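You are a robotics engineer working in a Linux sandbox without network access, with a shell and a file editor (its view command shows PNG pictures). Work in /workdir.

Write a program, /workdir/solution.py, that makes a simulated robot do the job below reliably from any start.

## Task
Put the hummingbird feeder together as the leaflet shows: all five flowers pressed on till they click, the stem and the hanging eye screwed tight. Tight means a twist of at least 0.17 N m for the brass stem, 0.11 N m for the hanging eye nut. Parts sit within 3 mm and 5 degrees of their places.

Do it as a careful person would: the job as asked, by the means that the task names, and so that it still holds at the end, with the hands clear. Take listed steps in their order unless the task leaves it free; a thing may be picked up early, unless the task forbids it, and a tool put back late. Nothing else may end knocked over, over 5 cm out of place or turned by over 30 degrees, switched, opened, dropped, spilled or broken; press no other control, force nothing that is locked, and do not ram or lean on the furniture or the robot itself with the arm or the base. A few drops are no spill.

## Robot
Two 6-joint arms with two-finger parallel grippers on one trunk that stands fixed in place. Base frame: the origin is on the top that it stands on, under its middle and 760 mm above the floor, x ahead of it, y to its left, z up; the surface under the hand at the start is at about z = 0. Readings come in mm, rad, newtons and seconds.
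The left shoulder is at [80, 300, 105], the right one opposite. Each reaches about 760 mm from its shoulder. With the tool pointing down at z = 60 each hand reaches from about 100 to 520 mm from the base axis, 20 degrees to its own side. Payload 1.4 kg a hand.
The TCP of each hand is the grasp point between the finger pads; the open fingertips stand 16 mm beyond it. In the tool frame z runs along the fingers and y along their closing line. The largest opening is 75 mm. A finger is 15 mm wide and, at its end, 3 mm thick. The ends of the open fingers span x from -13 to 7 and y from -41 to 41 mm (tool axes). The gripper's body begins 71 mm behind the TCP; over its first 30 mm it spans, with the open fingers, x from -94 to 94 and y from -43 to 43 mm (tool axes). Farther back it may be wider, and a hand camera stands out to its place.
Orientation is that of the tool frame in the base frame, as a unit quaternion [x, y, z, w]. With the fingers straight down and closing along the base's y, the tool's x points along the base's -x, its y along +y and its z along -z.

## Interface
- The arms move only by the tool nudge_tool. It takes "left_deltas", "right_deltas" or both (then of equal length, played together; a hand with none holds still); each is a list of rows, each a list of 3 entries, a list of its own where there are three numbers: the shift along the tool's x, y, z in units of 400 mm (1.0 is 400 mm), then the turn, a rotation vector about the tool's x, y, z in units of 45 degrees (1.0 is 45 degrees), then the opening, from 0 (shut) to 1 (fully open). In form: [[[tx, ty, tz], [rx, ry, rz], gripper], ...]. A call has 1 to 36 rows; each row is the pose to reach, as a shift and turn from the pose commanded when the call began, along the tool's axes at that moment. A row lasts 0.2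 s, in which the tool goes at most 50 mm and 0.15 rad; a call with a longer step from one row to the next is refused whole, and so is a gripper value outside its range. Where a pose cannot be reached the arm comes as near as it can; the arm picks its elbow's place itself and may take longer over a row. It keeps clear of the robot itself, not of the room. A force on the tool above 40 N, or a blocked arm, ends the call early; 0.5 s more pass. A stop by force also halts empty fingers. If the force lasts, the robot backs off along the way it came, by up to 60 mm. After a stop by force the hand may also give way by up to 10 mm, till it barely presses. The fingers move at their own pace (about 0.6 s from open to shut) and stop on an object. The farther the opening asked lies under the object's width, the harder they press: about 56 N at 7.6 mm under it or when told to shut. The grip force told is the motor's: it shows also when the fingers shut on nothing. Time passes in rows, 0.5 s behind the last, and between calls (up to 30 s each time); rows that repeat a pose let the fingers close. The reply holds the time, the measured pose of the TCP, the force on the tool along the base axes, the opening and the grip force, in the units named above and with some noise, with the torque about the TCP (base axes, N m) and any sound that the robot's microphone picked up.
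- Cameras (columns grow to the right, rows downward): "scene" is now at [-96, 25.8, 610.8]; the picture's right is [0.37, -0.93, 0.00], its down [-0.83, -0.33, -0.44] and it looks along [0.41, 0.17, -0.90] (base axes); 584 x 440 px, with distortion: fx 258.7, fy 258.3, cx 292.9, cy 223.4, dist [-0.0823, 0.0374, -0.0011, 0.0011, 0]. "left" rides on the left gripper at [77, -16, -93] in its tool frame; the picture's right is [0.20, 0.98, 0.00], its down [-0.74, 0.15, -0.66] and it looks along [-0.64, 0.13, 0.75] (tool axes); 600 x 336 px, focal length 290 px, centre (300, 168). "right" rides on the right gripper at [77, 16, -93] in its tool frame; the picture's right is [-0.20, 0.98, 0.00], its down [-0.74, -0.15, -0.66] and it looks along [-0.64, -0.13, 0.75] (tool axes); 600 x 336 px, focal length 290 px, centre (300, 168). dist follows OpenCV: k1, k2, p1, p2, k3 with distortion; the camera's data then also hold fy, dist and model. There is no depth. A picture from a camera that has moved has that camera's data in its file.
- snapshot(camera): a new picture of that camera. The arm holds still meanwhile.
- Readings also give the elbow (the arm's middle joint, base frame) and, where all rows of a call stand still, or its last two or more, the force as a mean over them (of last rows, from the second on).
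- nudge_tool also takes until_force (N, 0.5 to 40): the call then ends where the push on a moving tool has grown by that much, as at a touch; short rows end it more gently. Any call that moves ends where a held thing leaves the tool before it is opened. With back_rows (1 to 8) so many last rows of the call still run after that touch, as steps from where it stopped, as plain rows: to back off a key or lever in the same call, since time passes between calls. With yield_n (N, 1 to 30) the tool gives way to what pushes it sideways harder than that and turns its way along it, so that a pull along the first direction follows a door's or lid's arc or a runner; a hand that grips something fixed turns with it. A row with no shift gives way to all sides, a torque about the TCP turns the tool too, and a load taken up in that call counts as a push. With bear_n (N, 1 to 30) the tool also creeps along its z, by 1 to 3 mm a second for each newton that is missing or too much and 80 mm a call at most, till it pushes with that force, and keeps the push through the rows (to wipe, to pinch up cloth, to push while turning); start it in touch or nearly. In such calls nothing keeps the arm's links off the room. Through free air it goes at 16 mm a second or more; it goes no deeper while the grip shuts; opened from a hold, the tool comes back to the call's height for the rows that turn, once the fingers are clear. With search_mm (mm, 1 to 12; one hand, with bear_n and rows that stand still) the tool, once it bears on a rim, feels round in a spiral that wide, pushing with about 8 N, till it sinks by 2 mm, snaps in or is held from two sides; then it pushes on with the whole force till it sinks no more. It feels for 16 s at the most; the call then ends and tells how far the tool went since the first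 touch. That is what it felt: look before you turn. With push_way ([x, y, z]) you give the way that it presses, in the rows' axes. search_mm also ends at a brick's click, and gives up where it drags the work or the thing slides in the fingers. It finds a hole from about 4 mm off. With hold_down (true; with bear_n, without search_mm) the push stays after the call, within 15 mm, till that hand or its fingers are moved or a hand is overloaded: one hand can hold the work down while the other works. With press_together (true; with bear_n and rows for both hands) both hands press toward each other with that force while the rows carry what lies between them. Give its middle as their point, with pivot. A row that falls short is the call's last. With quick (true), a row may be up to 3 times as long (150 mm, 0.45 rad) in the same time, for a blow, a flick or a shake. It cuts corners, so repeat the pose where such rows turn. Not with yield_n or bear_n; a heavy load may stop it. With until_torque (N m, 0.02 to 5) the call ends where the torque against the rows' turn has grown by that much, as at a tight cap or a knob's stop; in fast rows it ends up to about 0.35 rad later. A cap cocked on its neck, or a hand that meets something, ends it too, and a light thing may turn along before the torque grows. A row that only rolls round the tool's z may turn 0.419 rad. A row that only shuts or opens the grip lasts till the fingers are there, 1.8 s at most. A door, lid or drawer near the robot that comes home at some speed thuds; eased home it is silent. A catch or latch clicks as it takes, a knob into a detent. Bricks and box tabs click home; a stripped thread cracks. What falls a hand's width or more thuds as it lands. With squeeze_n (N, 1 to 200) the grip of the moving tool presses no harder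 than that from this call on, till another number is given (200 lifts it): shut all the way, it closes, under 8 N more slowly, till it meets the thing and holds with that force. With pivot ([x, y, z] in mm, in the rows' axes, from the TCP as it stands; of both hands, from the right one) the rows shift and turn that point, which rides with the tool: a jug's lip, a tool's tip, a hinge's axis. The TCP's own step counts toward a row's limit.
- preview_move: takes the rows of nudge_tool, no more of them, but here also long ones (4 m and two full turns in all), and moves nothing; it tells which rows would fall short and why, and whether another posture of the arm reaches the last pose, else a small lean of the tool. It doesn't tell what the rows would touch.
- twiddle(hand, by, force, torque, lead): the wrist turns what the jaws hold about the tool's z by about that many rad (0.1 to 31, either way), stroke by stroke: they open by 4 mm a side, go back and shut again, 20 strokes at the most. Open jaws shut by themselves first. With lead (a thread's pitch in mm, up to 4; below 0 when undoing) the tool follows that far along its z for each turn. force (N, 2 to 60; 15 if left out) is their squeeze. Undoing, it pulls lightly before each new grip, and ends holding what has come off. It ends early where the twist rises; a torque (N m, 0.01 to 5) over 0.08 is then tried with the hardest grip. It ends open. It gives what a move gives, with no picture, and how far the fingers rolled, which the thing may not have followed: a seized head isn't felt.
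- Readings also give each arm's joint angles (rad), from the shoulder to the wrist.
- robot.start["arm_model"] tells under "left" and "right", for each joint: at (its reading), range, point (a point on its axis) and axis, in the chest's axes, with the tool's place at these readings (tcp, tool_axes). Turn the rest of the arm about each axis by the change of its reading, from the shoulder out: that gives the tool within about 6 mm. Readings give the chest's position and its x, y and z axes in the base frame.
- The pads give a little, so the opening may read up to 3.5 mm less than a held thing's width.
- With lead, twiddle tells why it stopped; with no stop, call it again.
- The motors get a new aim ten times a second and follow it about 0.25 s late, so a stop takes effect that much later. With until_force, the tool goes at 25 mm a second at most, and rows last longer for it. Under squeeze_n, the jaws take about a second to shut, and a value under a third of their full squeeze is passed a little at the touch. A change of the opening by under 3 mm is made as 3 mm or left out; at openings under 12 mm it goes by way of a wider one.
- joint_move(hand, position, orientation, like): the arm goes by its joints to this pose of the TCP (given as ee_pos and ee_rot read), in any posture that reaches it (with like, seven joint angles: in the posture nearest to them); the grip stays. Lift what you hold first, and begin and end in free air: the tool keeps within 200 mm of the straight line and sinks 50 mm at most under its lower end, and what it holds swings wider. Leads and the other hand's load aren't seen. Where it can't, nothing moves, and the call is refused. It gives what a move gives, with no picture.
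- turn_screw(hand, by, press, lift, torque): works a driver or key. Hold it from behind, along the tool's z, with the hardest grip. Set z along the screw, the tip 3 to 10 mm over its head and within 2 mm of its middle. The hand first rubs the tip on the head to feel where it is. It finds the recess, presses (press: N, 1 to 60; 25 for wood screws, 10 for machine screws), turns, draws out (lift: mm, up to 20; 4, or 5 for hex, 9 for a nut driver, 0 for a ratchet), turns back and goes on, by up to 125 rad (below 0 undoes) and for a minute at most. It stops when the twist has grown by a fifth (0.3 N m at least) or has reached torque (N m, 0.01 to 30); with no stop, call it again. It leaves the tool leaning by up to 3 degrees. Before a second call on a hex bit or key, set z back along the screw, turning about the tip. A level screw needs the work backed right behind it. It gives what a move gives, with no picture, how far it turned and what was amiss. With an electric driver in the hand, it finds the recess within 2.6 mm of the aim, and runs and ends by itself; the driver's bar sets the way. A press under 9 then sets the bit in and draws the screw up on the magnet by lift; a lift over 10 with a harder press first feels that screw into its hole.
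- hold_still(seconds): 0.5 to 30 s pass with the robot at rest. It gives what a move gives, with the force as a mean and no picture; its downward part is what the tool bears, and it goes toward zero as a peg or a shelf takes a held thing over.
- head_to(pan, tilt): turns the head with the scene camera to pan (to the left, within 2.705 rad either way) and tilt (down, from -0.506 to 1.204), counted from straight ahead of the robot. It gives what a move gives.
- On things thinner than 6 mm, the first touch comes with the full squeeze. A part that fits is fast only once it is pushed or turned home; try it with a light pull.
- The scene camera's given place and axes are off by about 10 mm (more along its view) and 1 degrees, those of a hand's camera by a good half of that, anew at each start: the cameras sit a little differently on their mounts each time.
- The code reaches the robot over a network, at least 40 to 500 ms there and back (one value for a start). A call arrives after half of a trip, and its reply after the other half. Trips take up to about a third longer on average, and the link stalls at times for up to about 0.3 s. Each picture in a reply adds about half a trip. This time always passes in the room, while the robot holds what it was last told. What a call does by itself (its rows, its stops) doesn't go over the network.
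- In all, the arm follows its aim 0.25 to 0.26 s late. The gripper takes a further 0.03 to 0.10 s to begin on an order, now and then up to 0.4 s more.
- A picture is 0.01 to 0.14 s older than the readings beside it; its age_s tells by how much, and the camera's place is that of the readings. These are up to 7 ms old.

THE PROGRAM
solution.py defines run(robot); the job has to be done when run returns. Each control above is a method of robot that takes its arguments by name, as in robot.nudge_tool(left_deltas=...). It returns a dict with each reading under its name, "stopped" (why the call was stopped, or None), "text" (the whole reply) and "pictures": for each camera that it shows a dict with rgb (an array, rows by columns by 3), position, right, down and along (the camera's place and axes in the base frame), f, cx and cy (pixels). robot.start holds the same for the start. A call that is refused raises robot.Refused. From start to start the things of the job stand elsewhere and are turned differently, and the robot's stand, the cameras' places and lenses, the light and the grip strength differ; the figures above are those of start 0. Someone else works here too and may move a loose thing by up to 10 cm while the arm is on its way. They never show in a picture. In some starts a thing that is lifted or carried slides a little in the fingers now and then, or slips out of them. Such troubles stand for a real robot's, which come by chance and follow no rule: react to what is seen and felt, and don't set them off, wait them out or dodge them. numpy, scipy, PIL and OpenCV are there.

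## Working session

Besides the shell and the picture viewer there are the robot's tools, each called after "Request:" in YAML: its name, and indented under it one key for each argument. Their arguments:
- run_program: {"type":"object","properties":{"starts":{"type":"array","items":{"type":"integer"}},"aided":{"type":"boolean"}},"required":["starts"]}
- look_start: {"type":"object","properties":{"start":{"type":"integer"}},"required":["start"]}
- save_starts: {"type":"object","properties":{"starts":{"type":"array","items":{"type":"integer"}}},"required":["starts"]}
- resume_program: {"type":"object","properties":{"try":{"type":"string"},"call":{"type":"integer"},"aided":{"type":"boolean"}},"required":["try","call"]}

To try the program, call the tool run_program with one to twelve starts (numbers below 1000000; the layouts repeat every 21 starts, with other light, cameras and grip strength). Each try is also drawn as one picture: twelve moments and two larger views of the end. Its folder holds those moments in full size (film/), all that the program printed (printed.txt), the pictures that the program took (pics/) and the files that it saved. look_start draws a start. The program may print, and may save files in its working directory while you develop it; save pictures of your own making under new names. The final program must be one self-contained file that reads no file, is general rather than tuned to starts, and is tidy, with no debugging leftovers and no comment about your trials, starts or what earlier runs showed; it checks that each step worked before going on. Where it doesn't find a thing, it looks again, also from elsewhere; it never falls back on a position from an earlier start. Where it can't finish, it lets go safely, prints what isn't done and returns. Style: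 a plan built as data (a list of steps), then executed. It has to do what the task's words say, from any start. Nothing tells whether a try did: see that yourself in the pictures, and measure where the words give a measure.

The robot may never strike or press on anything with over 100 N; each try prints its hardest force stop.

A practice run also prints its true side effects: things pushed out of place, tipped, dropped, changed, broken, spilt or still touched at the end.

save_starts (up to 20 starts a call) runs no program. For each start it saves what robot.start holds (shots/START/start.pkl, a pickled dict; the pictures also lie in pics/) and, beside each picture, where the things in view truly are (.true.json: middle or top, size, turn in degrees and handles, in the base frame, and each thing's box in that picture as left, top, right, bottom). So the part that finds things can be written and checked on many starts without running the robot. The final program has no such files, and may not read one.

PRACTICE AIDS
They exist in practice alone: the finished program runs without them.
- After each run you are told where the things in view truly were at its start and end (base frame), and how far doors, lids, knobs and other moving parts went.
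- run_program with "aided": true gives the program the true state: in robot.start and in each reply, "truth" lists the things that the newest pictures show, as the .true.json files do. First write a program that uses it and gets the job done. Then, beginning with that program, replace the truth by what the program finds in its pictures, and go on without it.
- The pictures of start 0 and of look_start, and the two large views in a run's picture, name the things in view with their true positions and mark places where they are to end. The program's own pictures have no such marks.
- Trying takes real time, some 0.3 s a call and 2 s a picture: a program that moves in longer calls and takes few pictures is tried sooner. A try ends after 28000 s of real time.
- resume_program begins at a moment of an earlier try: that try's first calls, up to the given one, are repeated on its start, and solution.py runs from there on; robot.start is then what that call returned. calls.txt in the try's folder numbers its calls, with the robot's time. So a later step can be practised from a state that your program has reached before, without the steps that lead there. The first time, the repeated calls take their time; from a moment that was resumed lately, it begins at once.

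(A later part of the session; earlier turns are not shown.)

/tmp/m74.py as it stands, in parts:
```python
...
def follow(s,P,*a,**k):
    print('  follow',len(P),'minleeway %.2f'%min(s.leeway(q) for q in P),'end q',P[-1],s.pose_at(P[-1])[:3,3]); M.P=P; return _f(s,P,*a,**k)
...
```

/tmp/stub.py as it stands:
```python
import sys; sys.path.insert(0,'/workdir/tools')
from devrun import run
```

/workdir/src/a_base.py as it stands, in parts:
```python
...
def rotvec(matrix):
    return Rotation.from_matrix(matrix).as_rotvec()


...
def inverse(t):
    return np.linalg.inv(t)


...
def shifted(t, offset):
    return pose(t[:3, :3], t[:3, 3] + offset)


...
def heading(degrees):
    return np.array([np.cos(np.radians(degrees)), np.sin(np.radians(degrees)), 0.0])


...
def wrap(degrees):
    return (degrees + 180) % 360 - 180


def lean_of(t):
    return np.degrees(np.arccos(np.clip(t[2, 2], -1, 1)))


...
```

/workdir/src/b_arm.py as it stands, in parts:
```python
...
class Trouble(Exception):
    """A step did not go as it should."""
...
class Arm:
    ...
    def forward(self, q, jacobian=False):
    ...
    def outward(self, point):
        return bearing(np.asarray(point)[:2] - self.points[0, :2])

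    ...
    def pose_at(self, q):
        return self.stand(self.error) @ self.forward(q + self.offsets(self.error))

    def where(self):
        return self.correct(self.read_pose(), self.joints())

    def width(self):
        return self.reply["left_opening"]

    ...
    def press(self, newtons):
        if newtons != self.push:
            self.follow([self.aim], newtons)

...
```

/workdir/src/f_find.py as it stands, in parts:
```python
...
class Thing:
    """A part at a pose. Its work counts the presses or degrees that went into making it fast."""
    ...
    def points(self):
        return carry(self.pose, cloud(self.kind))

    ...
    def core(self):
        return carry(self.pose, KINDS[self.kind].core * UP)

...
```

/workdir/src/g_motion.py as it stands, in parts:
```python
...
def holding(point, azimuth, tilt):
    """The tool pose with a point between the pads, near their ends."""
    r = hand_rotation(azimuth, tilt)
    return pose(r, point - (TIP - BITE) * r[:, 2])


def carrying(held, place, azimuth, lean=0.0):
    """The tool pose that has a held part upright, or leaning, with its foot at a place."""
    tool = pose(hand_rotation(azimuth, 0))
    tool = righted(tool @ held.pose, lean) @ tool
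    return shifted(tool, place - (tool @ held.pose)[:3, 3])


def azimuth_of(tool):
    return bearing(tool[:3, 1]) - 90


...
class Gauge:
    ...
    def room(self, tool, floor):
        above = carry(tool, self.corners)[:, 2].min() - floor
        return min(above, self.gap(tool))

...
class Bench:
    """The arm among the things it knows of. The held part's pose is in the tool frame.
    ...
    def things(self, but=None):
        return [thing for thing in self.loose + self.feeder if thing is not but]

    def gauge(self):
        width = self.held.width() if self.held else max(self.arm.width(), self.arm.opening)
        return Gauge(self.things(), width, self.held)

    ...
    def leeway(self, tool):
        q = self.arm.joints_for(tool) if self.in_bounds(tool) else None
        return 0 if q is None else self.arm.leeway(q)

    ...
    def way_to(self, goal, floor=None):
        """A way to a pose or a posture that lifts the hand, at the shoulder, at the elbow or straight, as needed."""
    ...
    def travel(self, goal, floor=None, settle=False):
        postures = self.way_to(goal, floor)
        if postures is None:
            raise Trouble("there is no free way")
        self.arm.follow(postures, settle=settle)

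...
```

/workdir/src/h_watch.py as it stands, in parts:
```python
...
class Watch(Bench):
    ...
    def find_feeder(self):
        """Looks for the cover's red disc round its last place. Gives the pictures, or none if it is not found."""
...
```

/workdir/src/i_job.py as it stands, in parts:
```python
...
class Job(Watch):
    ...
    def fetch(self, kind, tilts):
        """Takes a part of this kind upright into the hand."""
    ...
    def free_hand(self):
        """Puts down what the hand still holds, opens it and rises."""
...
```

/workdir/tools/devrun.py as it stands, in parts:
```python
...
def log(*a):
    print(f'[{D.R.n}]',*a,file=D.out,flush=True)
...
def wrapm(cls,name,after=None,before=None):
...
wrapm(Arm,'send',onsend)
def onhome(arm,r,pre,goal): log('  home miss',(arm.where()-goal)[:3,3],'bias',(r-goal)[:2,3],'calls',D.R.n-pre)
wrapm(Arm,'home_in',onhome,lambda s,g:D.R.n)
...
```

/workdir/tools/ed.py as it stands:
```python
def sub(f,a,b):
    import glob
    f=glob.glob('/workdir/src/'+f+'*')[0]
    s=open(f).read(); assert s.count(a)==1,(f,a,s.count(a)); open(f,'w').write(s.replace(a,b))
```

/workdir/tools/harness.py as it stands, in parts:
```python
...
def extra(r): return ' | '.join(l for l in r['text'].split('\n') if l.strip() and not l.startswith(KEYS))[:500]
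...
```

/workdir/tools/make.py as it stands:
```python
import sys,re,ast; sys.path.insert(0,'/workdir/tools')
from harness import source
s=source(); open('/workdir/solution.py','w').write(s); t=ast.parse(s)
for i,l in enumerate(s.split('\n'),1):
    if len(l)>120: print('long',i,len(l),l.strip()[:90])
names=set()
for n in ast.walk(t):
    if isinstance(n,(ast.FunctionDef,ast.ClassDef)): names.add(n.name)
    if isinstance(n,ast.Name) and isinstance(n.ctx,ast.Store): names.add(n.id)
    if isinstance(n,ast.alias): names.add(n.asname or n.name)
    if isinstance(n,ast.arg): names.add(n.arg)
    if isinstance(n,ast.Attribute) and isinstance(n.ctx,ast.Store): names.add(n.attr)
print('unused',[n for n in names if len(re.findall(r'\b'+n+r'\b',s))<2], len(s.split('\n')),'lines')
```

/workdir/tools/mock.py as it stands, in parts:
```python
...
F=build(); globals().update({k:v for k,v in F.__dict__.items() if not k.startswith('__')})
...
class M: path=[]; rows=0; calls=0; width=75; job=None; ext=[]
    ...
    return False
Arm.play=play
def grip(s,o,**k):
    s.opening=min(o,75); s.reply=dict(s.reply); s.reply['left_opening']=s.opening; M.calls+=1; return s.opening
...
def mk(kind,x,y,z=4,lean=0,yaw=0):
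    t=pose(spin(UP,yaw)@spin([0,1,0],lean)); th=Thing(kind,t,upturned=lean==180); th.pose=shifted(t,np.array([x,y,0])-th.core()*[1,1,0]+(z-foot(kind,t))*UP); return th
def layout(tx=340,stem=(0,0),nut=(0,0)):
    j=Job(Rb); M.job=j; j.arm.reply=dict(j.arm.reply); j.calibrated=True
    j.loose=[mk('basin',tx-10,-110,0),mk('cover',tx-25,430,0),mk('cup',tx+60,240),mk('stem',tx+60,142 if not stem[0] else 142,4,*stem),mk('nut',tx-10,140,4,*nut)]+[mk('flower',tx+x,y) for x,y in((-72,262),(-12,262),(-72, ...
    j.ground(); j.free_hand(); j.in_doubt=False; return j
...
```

```bash
cd /workdir; python3 /tmp/m74.py 2>&1 | tail -32; cat /tmp/mc.py
```

```text
  follow 4 minleeway 0.05 end q [0.01 0.45 1.23 1.48 1.56 0.01] [395.45 295.38 137.83]
pick stem az-86 t+0 [285.81 170.81  23.66]
  follow 17 minleeway 0.06 end q [ 0.61 -0.02  2.02  1.11  1.39 -1.41] [281.04 159.97  75.56]
  follow 5 minleeway 0.44 end q [ 0.68  0.03  2.09  1.02  1.56 -1.35] [285.81 170.81  52.16]
  follow 4 minleeway 0.54 end q [ 0.68  0.05  2.15  0.94  1.56 -1.35] [285.81 170.81  31.66]
  follow 3 minleeway 0.62 end q [ 0.68  0.07  2.17  0.9   1.56 -1.34] [285.81 170.81  23.66]
  follow 5 minleeway 0.50 end q [ 0.68  0.02  2.08  1.04  1.56 -1.35] [285.81 170.81  55.66]
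  follow 32 minleeway 0.18 end q [ 0.22 -0.32  2.38  1.08  1.57  1.37] [218.44 220.88  53.66]
  follow 5 minleeway 0.48 end q [ 0.22 -0.28  2.46  0.97  1.57  1.37] [218.44 220.88  29.66]
  follow 5 minleeway 0.48 end q [ 0.22 -0.27  2.48  0.94  1.57  1.37] [218.43 220.88  23.67]
 put l92 [238 266] az+93 t+0
  follow 5 minleeway 0.46 end q [ 0.22 -0.32  2.38  1.08  1.57  1.37] [218.43 220.88  52.16]
pick stem az+94 t+31 [216.66 216.82  22.43]
  follow 13 minleeway 0.35 end q [ 0.31 -0.36  2.3   1.19  1.74  1.47] [222.76 231.9   75.56]
  follow 9 minleeway 0.12 end q [ 0.74 -0.23  2.33  1.23  2.07  1.94] [216.66 216.82  52.16]
  follow 4 minleeway 0.12 end q [ 0.74 -0.2   2.4   1.13  2.07  1.94] [216.66 216.82  30.43]
  follow 4 minleeway 0.12 end q [ 0.74 -0.18  2.42  1.09  2.07  1.94] [216.66 216.82  22.43]
  follow 5 minleeway 0.12 end q [ 0.74 -0.23  2.32  1.24  2.07  1.94] [216.66 216.82  54.43]
  follow 33 minleeway 0.12 end q [ 1.31  0.21  2.32  1.38  2.33 -0.62] [217.89 223.87  96.01]
  follow 6 minleeway 0.18 end q [ 1.31  0.29  2.36  1.27  2.33 -0.62] [217.89 223.87  72.01]
  follow 5 minleeway 0.19 end q [ 1.31  0.31  2.36  1.25  2.33 -0.62] [217.89 223.88  66.01]
 put l1 [222 229] az-103 t-60
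  follow 8 minleeway 0.03 end q [ 1.3   0.14  2.27  1.5   2.33 -0.62] [217.89 223.88 124.2 ]
pick stem az+15 t+12 [220.16 229.17  69.91]
  follow 19 minleeway 0.03 end q [ 0.39 -0.38  2.21  1.15  1.61  0.24] [215.76 230.32 103.22]
  follow 3 minleeway 0.33 end q [ 0.4  -0.4   2.13  1.21  1.62  0.24] [220.15 229.17 124.19]
  follow 7 minleeway 0.21 end q [ 0.4  -0.39  2.31  1.02  1.62  0.24] [220.15 229.17  77.91]
  follow 3 minleeway 0.18 end q [ 0.4  -0.39  2.34  0.99  1.62  0.24] [220.15 229.17  69.91]
  follow 5 minleeway 0.21 end q [ 0.4  -0.4   2.22  1.12  1.62  0.24] [220.15 229.17 101.91]
import sys; sys.path.insert(0,'/workdir/tools')
from mock import *
def desc(j,t):
    f=t[:3,2]; az=azimuth_of(t); return 'az%+.0f t%+.0f'%(wrap(az-j.arm.outward(t[:3,3])),np.degrees(np.arctan2(f@heading(az),-f[2])))
_pick=Bench.pick
def pick(s,th,tool): M.txt+=' | '+th.kind+' '+desc(s,tool); _pick(s,th,tool)
Bench.pick=pick
_pd=Job.put_down
def pd(s,*a):
    h=s.held; r=_pd(s,*a); t=s.arm.where(); M.txt+=' put l%.0f %s'%(lean_of(t@h.pose),r.core()[:2].round().astype(int)); return r
Job.put_down=pd
kind=sys.argv[1]; where=sys.argv[2]; bad=0
seeds=eval(sys.argv[3])
for seed in seeds:
    rng=np.random.default_rng(seed)
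    tx=rng.choice([340,340,340,290,240]); j=layout(tx); order=['flower','stem','cup','nut']
    j.loose=[t for t in j.loose if t.kind in order[order.index(kind)+1:]]
    j.feeder=[mk('basin',190,-25,0),mk('cover',190,-25,28)]
    if kind!='flower': j.feeder+=[mk('flower',190+p[0],-25+p[1],40) for p in SPIGOTS]
    if kind in('cup','nut'): j.feeder+=[mk('stem',190,-25,58)]
    if kind=='nut': j.feeder+=[mk('cup',190,-25,117.5)]
    while True:
        lean=int(rng.choice(KINDS[kind].leans[1:] if kind=='stem' else KINDS[kind].leans)); yaw=rng.uniform(0,360)
        x,y=(tx+rng.uniform(-100,100),202+rng.uniform(-100,100)) if where=='tray' else (rng.uniform(110,420),rng.uniform(-170,110))
        th=mk(kind,x,y,4*(where=='tray'),lean,yaw); P=th.points(); e=np.abs(P[:,:2]-[tx,202]).max(1)
        if (e.max()>100 if where=='tray' else e.min()<106): continue
        from scipy.spatial import cKDTree
        if all(cKDTree(t.points()).query(P)[0].min()>3 for t in j.things()) and np.linalg.norm(P[:,:2]-[190,-25],axis=1).min()>65: break
    j.loose.append(th); M.txt=''; t0=time.time()
    try: j.fetch(kind,(12,18,25,30,0,-12) if kind=='flower' else (12,18,25,30)); ok=1
    except Trouble as e: M.txt+=' TROUBLE '+str(e)+str([(f.name,f.lineno) for f in traceback.extract_tb(e.__traceback__)][1:]); ok=0; bad+=1
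    if not ok or M.txt.count('|')>int(sys.argv[4]): print(seed,tx,kind,'l',lean,'grip',th.grip()[:2].round(),'yaw %.0f'%yaw,M.txt,'%.0fs'%(time.time()-t0),flush=True)
print('bad',bad,'of',len(seeds))
if len(sys.argv)>5:
    print('things',[(t.kind,t.core().round()) for t in j.loose],'tray',j.tray)
    if j.held or 'free way' in M.txt:
        g=j.gauge(); q=j.arm.aim; print('q',q,'leeway',j.arm.leeway(q),'lim',j.arm.limits.T)
        for joints in (SHOULDER,ELBOW):
            print([(l,round(g.room(j.arm.pose_at(q-l*joints),TRAY_RIM)),round(g.gap(j.arm.pose_at(q-l*joints))),round(j.arm.leeway(q-l*joints),2)) for l in LIFTS])
    else:
      g=Gauge(j.things(but=th),th.width()+SLACK)
      for turn in (0,180):
        for tilt in (-24,-12,0,12,24,33):
            tool=holding(th.grip(),bearing(th.pose[:3,2])+turn,tilt)
            body=carry(tool,BODY); fore=(np.r_[body[::2],carry(tool,WRIST)]@INTO_LEAFLET).max()/INTO_LEAFLET[0]
            q=j.arm.joints_for(tool)
            print(turn,tilt,'gap %.1f aloft %s fore-tray %.0f'%(g.gap(tool),g.aloft(tool),fore-j.tray[0]),None if q is None else round(j.arm.leeway(q),2))
```

```bash
cd /workdir; tail -n 45 runs/047_start74/calls.txt | cut -c1-260; ls runs/047_start74/pics | tail -4; ls runs/047_start74
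```

```text
223 499.8 s snapshot
224 504.7 s nudge_tool
225 504.8 s snapshot
226 506.6 s nudge_tool
227 508.4 s nudge_tool
228 508.5 s snapshot
229 513.0 s nudge_tool
230 514.8 s nudge_tool
231 514.8 s snapshot
232 516.3 s nudge_tool
233 517.5 s nudge_tool
234 519.2 s nudge_tool
235 520.4 s nudge_tool
236 521.5 s nudge_tool
237 525.0 s nudge_tool
238 525.1 s snapshot
239 530.8 s nudge_tool
240 530.9 s snapshot
241 533.6 s nudge_tool
242 535.0 s nudge_tool
243 536.1 s nudge_tool
244 537.3 s nudge_tool
245 538.9 s nudge_tool
246 538.9 s snapshot
247 549.3 s nudge_tool
248 553.1 s nudge_tool
249 554.7 s nudge_tool
250 556.3 s nudge_tool
251 557.5 s nudge_tool
252 559.0 s nudge_tool
253 563.3 s nudge_tool
254 563.4 s snapshot
255 566.6 s nudge_tool
256 568.0 s nudge_tool
257 569.3 s nudge_tool
258 570.5 s nudge_tool
259 572.1 s nudge_tool
260 572.1 s snapshot
261 581.9 s nudge_tool
262 585.7 s nudge_tool
263 586.6 s nudge_tool
264 588.0 s nudge_tool
265 597.6 s nudge_tool
266 598.6 s nudge_tool
267 629.9 s nudge_tool
293_left.json
293_left.png
300_left.json
300_left.png
calls.txt
film
film.png
pics
printed.txt
solution.py
```

View /workdir/runs/047_start74/film.png

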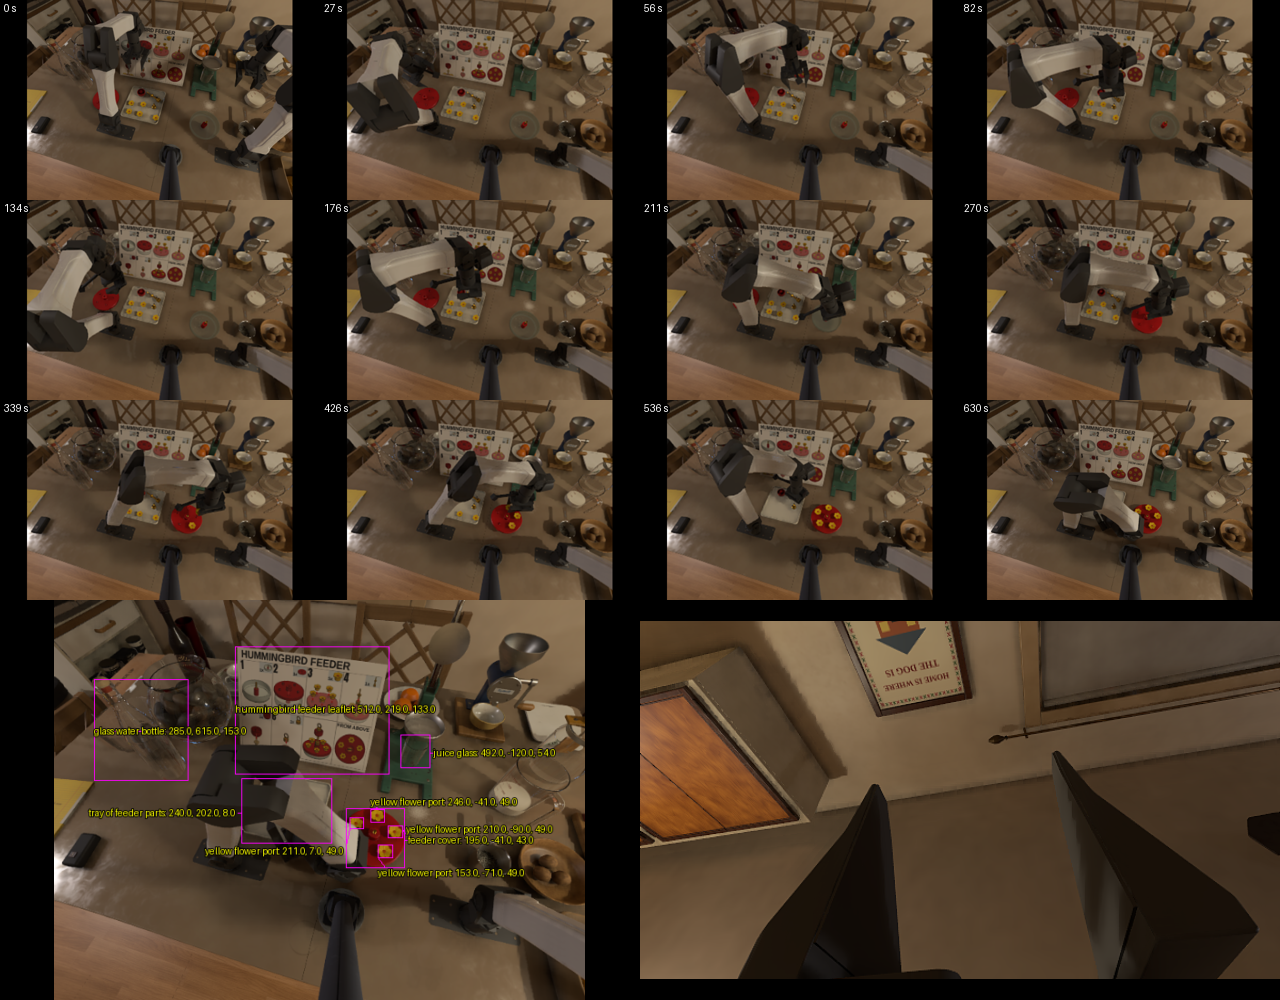

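```bash
cd /workdir; cat > /tmp/e1.py <<'E'
import sys; sys.path.insert(0,'/workdir/tools')
from ed import sub
sub('b_','''    def send(self, rows, **options):
''','''    def rows(self, poses):
        steps = [inverse(self.command) @ t for t in poses]
        return [[(s[:3, 3] / 400).tolist(), (rotvec(s[:3, :3]) / (np.pi / 4)).tolist(),
                 float(self.opening / FULL_OPENING)] for s in steps]

    def allows(self, postures):
        """Whether the robot would take the arm through these postures."""
        sample = postures[::-1 - len(postures) // 36][::-1]
        return "would fall short" not in self.robot.preview_move(left_deltas=self.rows(map(self.forward, sample)))["text"]

    def send(self, rows, **options):
''')
sub('b_','''            steps = [inverse(self.command) @ t for t in batch]
            rows = [[(s[:3, 3] / 400).tolist(), (rotvec(s[:3, :3]) / (np.pi / 4)).tolist(),
                     float(self.opening / FULL_OPENING)] for s in steps]
            self.send(rows, **options)
''','''            self.send(self.rows(batch), **options)
''')
sub('b_','''        return "would fall short" not in self.robot.preview_move(left_deltas=self.rows(map(self.forward, sample)))["text"]
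''','''        preview = self.robot.preview_move(left_deltas=self.rows(map(self.forward, sample)))
        return "would fall short" not in preview["text"]
''')
sub('b_','''    def look(self):
''','''    def release(self, opening):
        """Opens the fingers while they still bear down lightly, so that they do not pull at what they leave."""
        self.press(min(self.push, 5))
        self.opening = min(opening, FULL_OPENING)
        self.press(0)
        self.grip(opening)

    def look(self):
''')
sub('g_','''        self.arm.press(0)
        self.arm.grip(self.arm.width() + SLACK)
''','''        self.arm.release(self.arm.width() + SLACK)
''')
sub('g_','''        gauge, leeway = self.gauge(), min(0, self.arm.leeway(start) - 0.02)
''','''        gauge, leeway = self.gauge(), min(0.07, self.arm.leeway(start), self.arm.leeway(end)) - 0.02
''')
sub('i_','''        tool = next((tool for tool in islice(places, 8) if self.way_to(shifted(tool, 30 * UP))), None)
        if tool is None:
            raise Trouble(f"there is no place to put the {self.held.kind}")
        self.travel(shifted(tool, 30 * UP))
''','''        for tool in islice(places, 12):
            postures = self.way_to(shifted(tool, 30 * UP))
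            if postures and self.arm.allows(postures):
                break
        else:
            raise Trouble(f"there is no place to put the {self.held.kind}")
        self.arm.follow(postures)
''')
sub('i_','''        self.arm.press(0)
        if self.held and''','''        if self.held and''')
sub('i_','''        self.held = None
        self.arm.grip(self.arm.width() + SLACK)
''','''        self.held = None
        self.arm.release(self.arm.width() + SLACK)
''')
E
python3 /tmp/e1.py; sed -i 's/^Arm.play=play$/Arm.play=play; Arm.allows=lambda s,p:True/' tools/mock.py
cat > solution.py <<'E'
import sys; sys.path.insert(0,'/workdir/tools')
from harness import *
def run(robot):
    r=robot.start
    print({k:v for k,v in r.items() if k.startswith('left')}); print(extra(r))
E
python3 /tmp/m74.py | grep -v "follow [0-9] "
```

```text
pick stem az-86 t+0 [285.81 170.81  23.66]
  follow 17 minleeway 0.06 end q [ 0.61 -0.02  2.02  1.11  1.39 -1.41] [281.04 159.97  75.56]
  follow 32 minleeway 0.18 end q [ 0.22 -0.32  2.38  1.08  1.57  1.37] [218.44 220.88  53.66]
 put l92 [238 266] az+93 t+0
pick stem az+94 t+31 [216.66 216.82  22.43]
  follow 13 minleeway 0.35 end q [ 0.31 -0.36  2.3   1.19  1.74  1.47] [222.76 231.9   75.56]
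  follow 33 minleeway 0.12 end q [ 1.31  0.21  2.32  1.38  2.33 -0.62] [217.89 223.87  96.01]
 put l1 [222 229] az-103 t-60
pick stem az+15 t+12 [220.16 229.17  69.91]
  follow 19 minleeway 0.03 end q [ 0.39 -0.38  2.21  1.15  1.61  0.24] [215.76 230.32 103.22]
```

Request:
resume_program:
  try: "047_start74"
  call: 265
  aided: true

```text
start 74: the program ran to its end; ended at 598 s after 0 calls; force stops 0; side effects: hf stem is still touched; picture: runs/053_start74/film.png
truly, at the start (base frame, mm): feeder basin middle [185.0, -134.0, 35.0], turned 66.0 degrees; feeder cover middle [218.0, 435.0, 15.0], turned -94.0 degrees; ant moat cup middle [300.0, 237.0, 18.0], turned -90.0 degrees; yellow flower port middle [168.0, 262.0, 13.0], turned 0.0 degrees; yellow flower port middle [168.0, 201.0, 13.0], turned 0.0 degrees; yellow flower port middle [167.0, 112.0, 13.0], turned -65.0 degrees; yellow flower port middle [220.0, 269.0, 13.0], turned 57.0 degrees; yellow flower port middle [228.0, 201.0, 13.0], turned 0.0 degrees; brass stem middle [294.0, 163.0, 15.0], turned 64.0 degrees; hanging eye nut middle [230.0, 140.0, 24.0], turned 0.0 degrees; hummingbird feeder leaflet middle [512.0, 219.0, 133.0], turned -90.0 degrees; cream jug middle [400.0, -420.0, 73.0], turned -160.0 degrees; cup of rice middle [240.0, -330.0, 26.0], turned 0.0 degrees; tray of feeder parts middle [240.0, 202.0, 8.0], turned -90.0 degrees; juice glass middle [492.0, -120.0, 54.0], turned -90.0 degrees; citrus press middle [493.0, -120.0, 111.0], turned -90.0 degrees
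truly, at the end (base frame, mm): feeder cover middle [195.0, -41.0, 43.0], turned 126.0 degrees; yellow flower port middle [246.0, -41.0, 49.0], turned -102.0 degrees; yellow flower port middle [211.0, 7.0, 49.0], turned -65.0 degrees; yellow flower port middle [153.0, -71.0, 49.0], turned 42.0 degrees; yellow flower port middle [210.0, -90.0, 49.0], turned -10.0 degrees; tray of feeder parts middle [240.0, 202.0, 8.0], turned -90.0 degrees; hummingbird feeder leaflet middle [512.0, 219.0, 133.0], turned -90.0 degrees; juice glass middle [492.0, -120.0, 54.0], turned -90.0 degrees; glass water bottle middle [285.0, 615.0, 153.0], turned 20.0 degrees
truly, parts that move: wire bail turns from 0 (shut) to 115 (open) degrees: 0 at the start, 0 to 0 on the way, 0 at the end; citrus press lever turns from -6 (shut) to 100 (open) degrees: 100 at the start, 100 to 100 on the way, 100 at the end
{'left_ee_pos': [179.1, 179.9, 86.6], 'left_ee_rot': [0.797, 0.361, 0.446, -0.188], 'left_ft_force': [-1.6, -2.4, -0.5], 'left_moment': [0.02, 0.07, 0.02], 'left_opening': 20.5, 'left_grip_force': 54.2, 'left_joint angles': [1.534, 0.34, 0.0, 2.196, 1.454, 2.21, -0.459], 'left_elbow': [63.9, 192.1, 354.1], "left joints allow a turn about the tool's z of": [0.175, -1.396]}
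```

```bash
cd /workdir; cat > /tmp/m74b.py <<'E'
import sys; sys.path.insert(0,'/workdir/tools')
from mock import *
def desc(j,t):
    f=t[:3,2]; az=azimuth_of(t); return 'az%+.0f t%+.0f'%(wrap(az-j.arm.outward(t[:3,3])),np.degrees(np.arctan2(f@heading(az),-f[2])))
j=layout(240); j.tray=np.array([230,191,14.])
j.loose=[mk('cup',300,237),mk('nut',230,140)]
j.feeder=[mk('basin',195,-41,0),mk('cover',195,-41,28)]+[mk('flower',195+p[0],-41+p[1],40) for p in SPIGOTS]
th=mk('stem',238,266,4,92,64); tool=holding(th.grip(),64,31)
if abs(lean_of(carrying(Thing('stem',inverse(tool)@th.pose),np.zeros(3),0))-120)>5: tool=holding(th.grip(),244,31)
j.held=Thing('stem',inverse(tool)@th.pose)
q=np.array([1.534,0.34,2.196,1.454,2.21,-0.459]); a=j.arm; print(a.limits.T); print('leeway',a.leeway(q))
a.aim=q; a.reply=dict(a.reply); A=np.array(a.reply['left_joint angles']); A[JOINTS]=q; a.reply['left_joint angles']=A; a.reply['left_ee_pos']=a.forward(q)[:3,3]; a.reply['left_opening']=20.5; a.opening=0
print('stem lean',lean_of(a.where()@j.held.pose),desc(j,a.where()),'room',j.gauge().room(a.where(),TRAY_RIM),j.gauge().gap(a.where()))
_f=Arm.follow
def follow(s,P,*a,**k):
    print('  follow',len(P),'minleeway %.2f'%min(s.leeway(q) for q in P),'end q',P[-1],s.pose_at(P[-1])[:3,3]); M.P=P; return _f(s,P,*a,**k)
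Arm.follow=follow
_w=Bench.way_to
def w(s,g,*a):
    t=time.time(); r=_w(s,g,*a); print('way',desc(s,g),g[:3,3],r is not None,'%.1fs'%(time.time()-t)); return r
Bench.way_to=w
j.in_doubt=True
try: j.free_hand(); print([(t.kind,t.core(),lean_of(t.pose)) for t in j.loose])
except Trouble as e: print(e)
g=j.gauge(); q=a.aim
for joints in (SHOULDER,ELBOW,np.linalg.pinv(a.forward(q, True)[1])[:, 2] * -300):
    print([(l,round(g.room(a.pose_at(q-l*joints),104)),round(a.leeway(q-l*joints),2)) for l in LIFTS])
E
python3 /tmp/m74b.py | sed 's/np.float64//g'
```

```text
[[-2.58 -1.54  0.03 -1.54  0.03 -2.06]
 [ 3.02  2.06  3.05  1.54  3.11  2.06]]
leeway 0.08189000000000002
stem lean 2.1892734292069664 az-87 t-59 room 9.202157165163861 31.137524622932375
way az+0 t+0 [221.55 196.42  81.41] True 0.8s
  follow 26 minleeway 0.08 end q [ 0.56 -0.12  2.11  1.15  1.56 -0.01] [221.55 196.42  81.41]
  follow 5 minleeway 0.33 end q [ 0.56 -0.1   2.19  1.05  1.56 -0.01] [221.55 196.42  57.41]
  follow 4 minleeway 0.31 end q [ 0.56 -0.09  2.21  1.02  1.56 -0.01] [221.55 196.42  51.41]
  follow 8 minleeway 0.27 end q [ 0.56 -0.13  2.    1.27  1.56 -0.01] [221.55 196.42 111.41]
[('cup', array([300., 237.,  18.]), (0.0)), ('nut', array([230., 140.,  11.]), (0.0)), ('stem', array([257.16, 173.58,  16.79]), (92.0))]
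[(0, -7, (0.27)), (0.05, 1, (0.27)), (0.1, 9, (0.27)), (0.17, 21, (0.27)), (0.26, 36, (0.27)), (0.38, 55, (0.27)), (0.5, 74, (0.27)), (0.65, 95, (0.27)), (0.8, 100, (0.27))]
[(0, -7, (0.27)), (0.05, 3, (0.27)), (0.1, 14, (0.27)), (0.17, 31, (0.27)), (0.26, 54, (0.27)), (0.38, 87, (0.27)), (0.5, 100, (0.27)), (0.65, 100, (0.27)), (0.8, 100, (0.27))]
[(0, -7, (0.27)), (0.05, 8, (0.21)), (0.1, 23, (0.15)), (0.17, 44, (0.06)), (0.26, 70, (-0.05)), (0.38, 100, (-0.19)), (0.5, 100, (-0.33)), (0.65, 100, (-0.51)), (0.8, 100, (-0.7))]
```

```bash
cd /workdir; sed -i 's/^q=np.array(\[1.534,0.34,2.196,1.454,2.21,-0.459\])/q=np.array(eval(sys.argv[1])); j.loose=j.loose[:int(sys.argv[2])]/' /tmp/m74b.py; sed -i 's/^j.in_doubt=True/j.in_doubt=True; q0=q/; s/^g=j.gauge(); q=a.aim/j.held=H; g=j.gauge(); q=q0/; s/^q=np.array/H=j.held; q=np.array/' /tmp/m74b.py; for q in "1.534,0.29,2.17,1.51,2.21,-0.459" "1.534,0.34,2.196,1.454,2.21,-0.459"; do python3 /tmp/m74b.py $q 0| sed 's/np.float64//g' | tail -n +3; done
```

```text
leeway 0.02588999999999997
stem lean 3.3339891887010373 az-86 t-59 room 24.341087613443257 36.11259847901192
way az+0 t+0 [221.55 196.42  81.41] True 0.6s
  follow 30 minleeway 0.03 end q [ 0.56 -0.12  2.11  1.15  1.56 -0.01] [221.55 196.42  81.41]
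  follow 5 minleeway 0.33 end q [ 0.56 -0.1   2.19  1.05  1.56 -0.01] [221.55 196.42  57.41]
  follow 4 minleeway 0.31 end q [ 0.56 -0.09  2.21  1.02  1.56 -0.01] [221.55 196.42  51.41]
  follow 8 minleeway 0.27 end q [ 0.56 -0.13  2.    1.27  1.56 -0.01] [221.55 196.42 111.41]
[('stem', array([257.16, 173.58,  16.79]), (92.0))]
[(0, -64, (0.03)), (0.05, -59, (0.03)), (0.1, -54, (0.03)), (0.17, -47, (0.03)), (0.26, -38, (0.03)), (0.38, -25, (0.03)), (0.5, -12, (0.03)), (0.65, 5, (0.03)), (0.8, 22, (0.03))]
[(0, -64, (0.03)), (0.05, -63, (0.03)), (0.1, -61, (0.03)), (0.17, -57, (0.03)), (0.26, -50, (0.03)), (0.38, -37, (0.03)), (0.5, -19, (0.03)), (0.65, 9, (0.03)), (0.8, 42, (0.03))]
[(0, -64, (0.03)), (0.05, -49, (-0.03)), (0.1, -33, (-0.1)), (0.17, -12, (-0.18)), (0.26, 16, (-0.29)), (0.38, 53, (-0.44)), (0.5, 89, (-0.58)), (0.65, 100, (-0.77)), (0.8, 100, (-0.95))]
leeway 0.08189000000000002
stem lean 2.1892734292069664 az-87 t-59 room 9.202157165163861 31.137524622932375
way az+0 t+0 [221.55 196.42  81.41] True 0.5s
  follow 26 minleeway 0.08 end q [ 0.56 -0.12  2.11  1.15  1.56 -0.01] [221.55 196.42  81.41]
  follow 5 minleeway 0.33 end q [ 0.56 -0.1   2.19  1.05  1.56 -0.01] [221.55 196.42  57.41]
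  follow 4 minleeway 0.31 end q [ 0.56 -0.09  2.21  1.02  1.56 -0.01] [221.55 196.42  51.41]
  follow 8 minleeway 0.27 end q [ 0.56 -0.13  2.    1.27  1.56 -0.01] [221.55 196.42 111.41]
[('stem', array([257.16, 173.58,  16.79]), (92.0))]
[(0, -79, (0.08)), (0.05, -74, (0.08)), (0.1, -70, (0.08)), (0.17, -63, (0.08)), (0.26, -53, (0.08)), (0.38, -40, (0.08)), (0.5, -27, (0.08)), (0.65, -9, (0.08)), (0.8, 9, (0.08))]
[(0, -79, (0.08)), (0.05, -79, (0.08)), (0.1, -78, (0.08)), (0.17, -75, (0.08)), (0.26, -69, (0.08)), (0.38, -57, (0.08)), (0.5, -40, (0.08)), (0.65, -14, (0.08)), (0.8, 19, (0.08))]
[(0, -79, (0.08)), (0.05, -64, (0.02)), (0.1, -48, (-0.04)), (0.17, -27, (-0.12)), (0.26, 1, (-0.23)), (0.38, 38, (-0.38)), (0.5, 73, (-0.52)), (0.65, 100, (-0.7)), (0.8, 100, (-0.89))]
```

```bash
cd /workdir; cat > /tmp/e2.py <<'E'
import sys; sys.path.insert(0,'/workdir/tools')
from ed import sub
sub('g_','''        """A way to a pose or a posture that lifts the hand, at the shoulder, at the elbow or straight, as needed."""
''','''        """A way to a pose or a posture that lifts the hand as needed.

        It is lifted at the shoulder, at the elbow, toward an easy posture or straight up.
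        """
''')
sub('g_','''            ways_up = SHOULDER, ELBOW, np.linalg.pinv(self.arm.forward(q, True)[1])[:, 2] * -300
''','''            upward = np.linalg.pinv(self.arm.forward(q, True)[1])[:, 2]
            ways_up = SHOULDER, ELBOW, np.r_[0, q[1:5] - EASY_POSTURE, 0] / LIFTS[-1], -300 * upward
''')
sub('g_','''LIFTS = (''','''EASY_POSTURE = np.array([-0.35, 1.85, 1.35, 1.56])
LIFTS = (''')
E
python3 /tmp/e2.py
cat > /tmp/mr.py <<'E'
"""interrupt each travel of an upending with a trouble, and see that the hand gets free and on its way"""
import sys,copy; sys.path.insert(0,'/workdir/tools')
from mock import *
from scipy.spatial import cKDTree
def desc(j,t):
    f=t[:3,2]; az=azimuth_of(t); return 'az%+.0f t%+.0f'%(wrap(az-j.arm.outward(t[:3,3])),np.degrees(np.arctan2(f@heading(az),-f[2])))
j=layout(240); t=j.arm.pose_at(np.r_[0,EASY_POSTURE,0]); print('easy',t[:3,3],desc(j,t),j.arm.leeway(np.r_[0,EASY_POSTURE,0]))
snaps=[]
_f=Arm.follow
def follow(s,P,*a,**k):
    r=_f(s,P,*a,**k)
    if snaps is not None and len(P)>9 and lean_of(s.where())<152: snaps.append(copy.deepcopy(M.job))
    return r
Arm.follow=follow
F.lumps=lambda *a:[]
kind=sys.argv[1]; n=bad=0
for seed in eval(sys.argv[2]):
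    rng=np.random.default_rng(seed); snaps=None
    tx=rng.choice([340,290,240,240]); j=layout(tx); order=['flower','stem','cup','nut']
    j.loose=[t for t in j.loose if t.kind in order[order.index(kind)+1:]]
    j.feeder=[mk('basin',190,-25,0),mk('cover',190,-25,28)]
    if kind!='flower': j.feeder+=[mk('flower',190+p[0],-25+p[1],40) for p in SPIGOTS]
    if kind in('cup','nut'): j.feeder+=[mk('stem',190,-25,58)]
    if kind=='nut': j.feeder+=[mk('cup',190,-25,117.5)]
    while True:
        lean=int(rng.choice(KINDS[kind].leans[1:])); yaw=rng.uniform(0,360)
        th=mk(kind,tx+rng.uniform(-100,100),202+rng.uniform(-100,100),4,lean,yaw); P=th.points()
        if np.abs(P[:,:2]-[tx,202]).max()<100 and all(cKDTree(t.points()).query(P)[0].min()>3 for t in j.things()): break
    j.loose.append(th); snaps=[]
    try: j.fetch(kind,(12,18,25,30))
    except Trouble as e: print(seed,tx,'FETCH',e)
    S,snaps=snaps,None
    for j in S:
        M.job=j; j.in_doubt=True; d=desc(j,j.arm.where()); h=bool(j.held); n+=1; t0=time.time()
        try: j.free_hand(); j.find_feeder()
        except Trouble as e: bad+=1; print(seed,tx,d,'held',h,e,[f.name for f in traceback.extract_tb(e.__traceback__)][1:],'%.0fs'%(time.time()-t0),flush=True)
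print(kind,'bad',bad,'of',n)
E
(timeout 550 python3 /tmp/mr.py stem "range(40)" > /tmp/o1.txt 2>&1 &  timeout 550 python3 /tmp/mr.py nut "range(40)" > /tmp/o2.txt 2>&1; wait); cat /tmp/o1.txt /tmp/o2.txt
```

```text
(no output)
```

```bash
cd /workdir; time timeout 280 python3 -u /tmp/mr.py stem "range(4)"
```

```text
easy [255.41 298.54 188.27] az+0 t+17 0.1858899999999999
stem bad 0 of 5
real	0m51.318s
user	1m16.071s
sys	0m0.438s
```

```bash
cd /workdir; export OMP_NUM_THREADS=1 OPENBLAS_NUM_THREADS=1; (timeout 560 python3 -u /tmp/mr.py stem "range(4,40)" > /tmp/o1.txt 2>&1 &  timeout 560 python3 -u /tmp/mr.py nut "range(36)" > /tmp/o2.txt 2>&1; wait); cat /tmp/o1.txt /tmp/o2.txt
```

```text
easy [255.41 298.54 188.27] az+0 t+17 0.1858899999999999
stem bad 0 of 45
easy [255.41 298.54 188.27] az+0 t+17 0.1858899999999999
22 240 FETCH the nut lies where the hand cannot take it
26 240 FETCH the nut lies where the hand cannot take it
nut bad 0 of 36
```

```bash
cd /workdir; export OMP_NUM_THREADS=1; python3 tools/mock.py "((340,None),(240,(60,-60)))" 2>&1 | tail -16; python3 tools/make.py; cp /tmp/stub.py solution.py; python3 - <<'E'
import re
s=open('/workdir/tools/devrun.py').read()
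if 'allows' not in s:
    s=s.replace("def onhome(","wrapm(Arm,'allows',lambda a,r,p,P:log('allows',r,'min leeway %.2f'%min(a.leeway(q) for q in P),len(P)))\nwrapm(Arm,'release',lambda a,r,p,o:log('  released push %.0f dz %.1f'%(p[0],a.where()[2,3]-p[1]),a.reply['left_ft_force']),lambda a,o:(a.push,a.where()[2,3]))\ndef onhome(")
    open('/workdir/tools/devrun.py','w').write(s)
E
python3 -c "
import sys; sys.path.insert(0,'tools'); import devrun"
```

```text
== 340 None
basin rows 71 calls 14 cpu 3.9
cover rows 338 calls 56 cpu 26.8
   sweep [ 100. -100.] tilt 12 stem rows 374 calls 60 cpu 30.9
cup rows 395 calls 64 cpu 35.5
   sweep [ 55. -55.] tilt 12 nut rows 389 calls 62 cpu 34.0
extent [  67.97 -186.54   -4.91] [472.59 512.78 130.  ]
== 240 (60, -60)
basin rows 74 calls 14 cpu 3.6
cover rows 340 calls 56 cpu 26.9
   sweep [ 55. -55.] tilt 12 stem rows 334 calls 58 cpu 30.0
cup rows 381 calls 60 cpu 30.6
   sweep [ 55. -55.] tilt 25 nut rows 363 calls 58 cpu 29.6
extent [  52.72 -186.26   -4.91] [426.65 517.27 130.  ]
unused ['run'] 1855 lines
```

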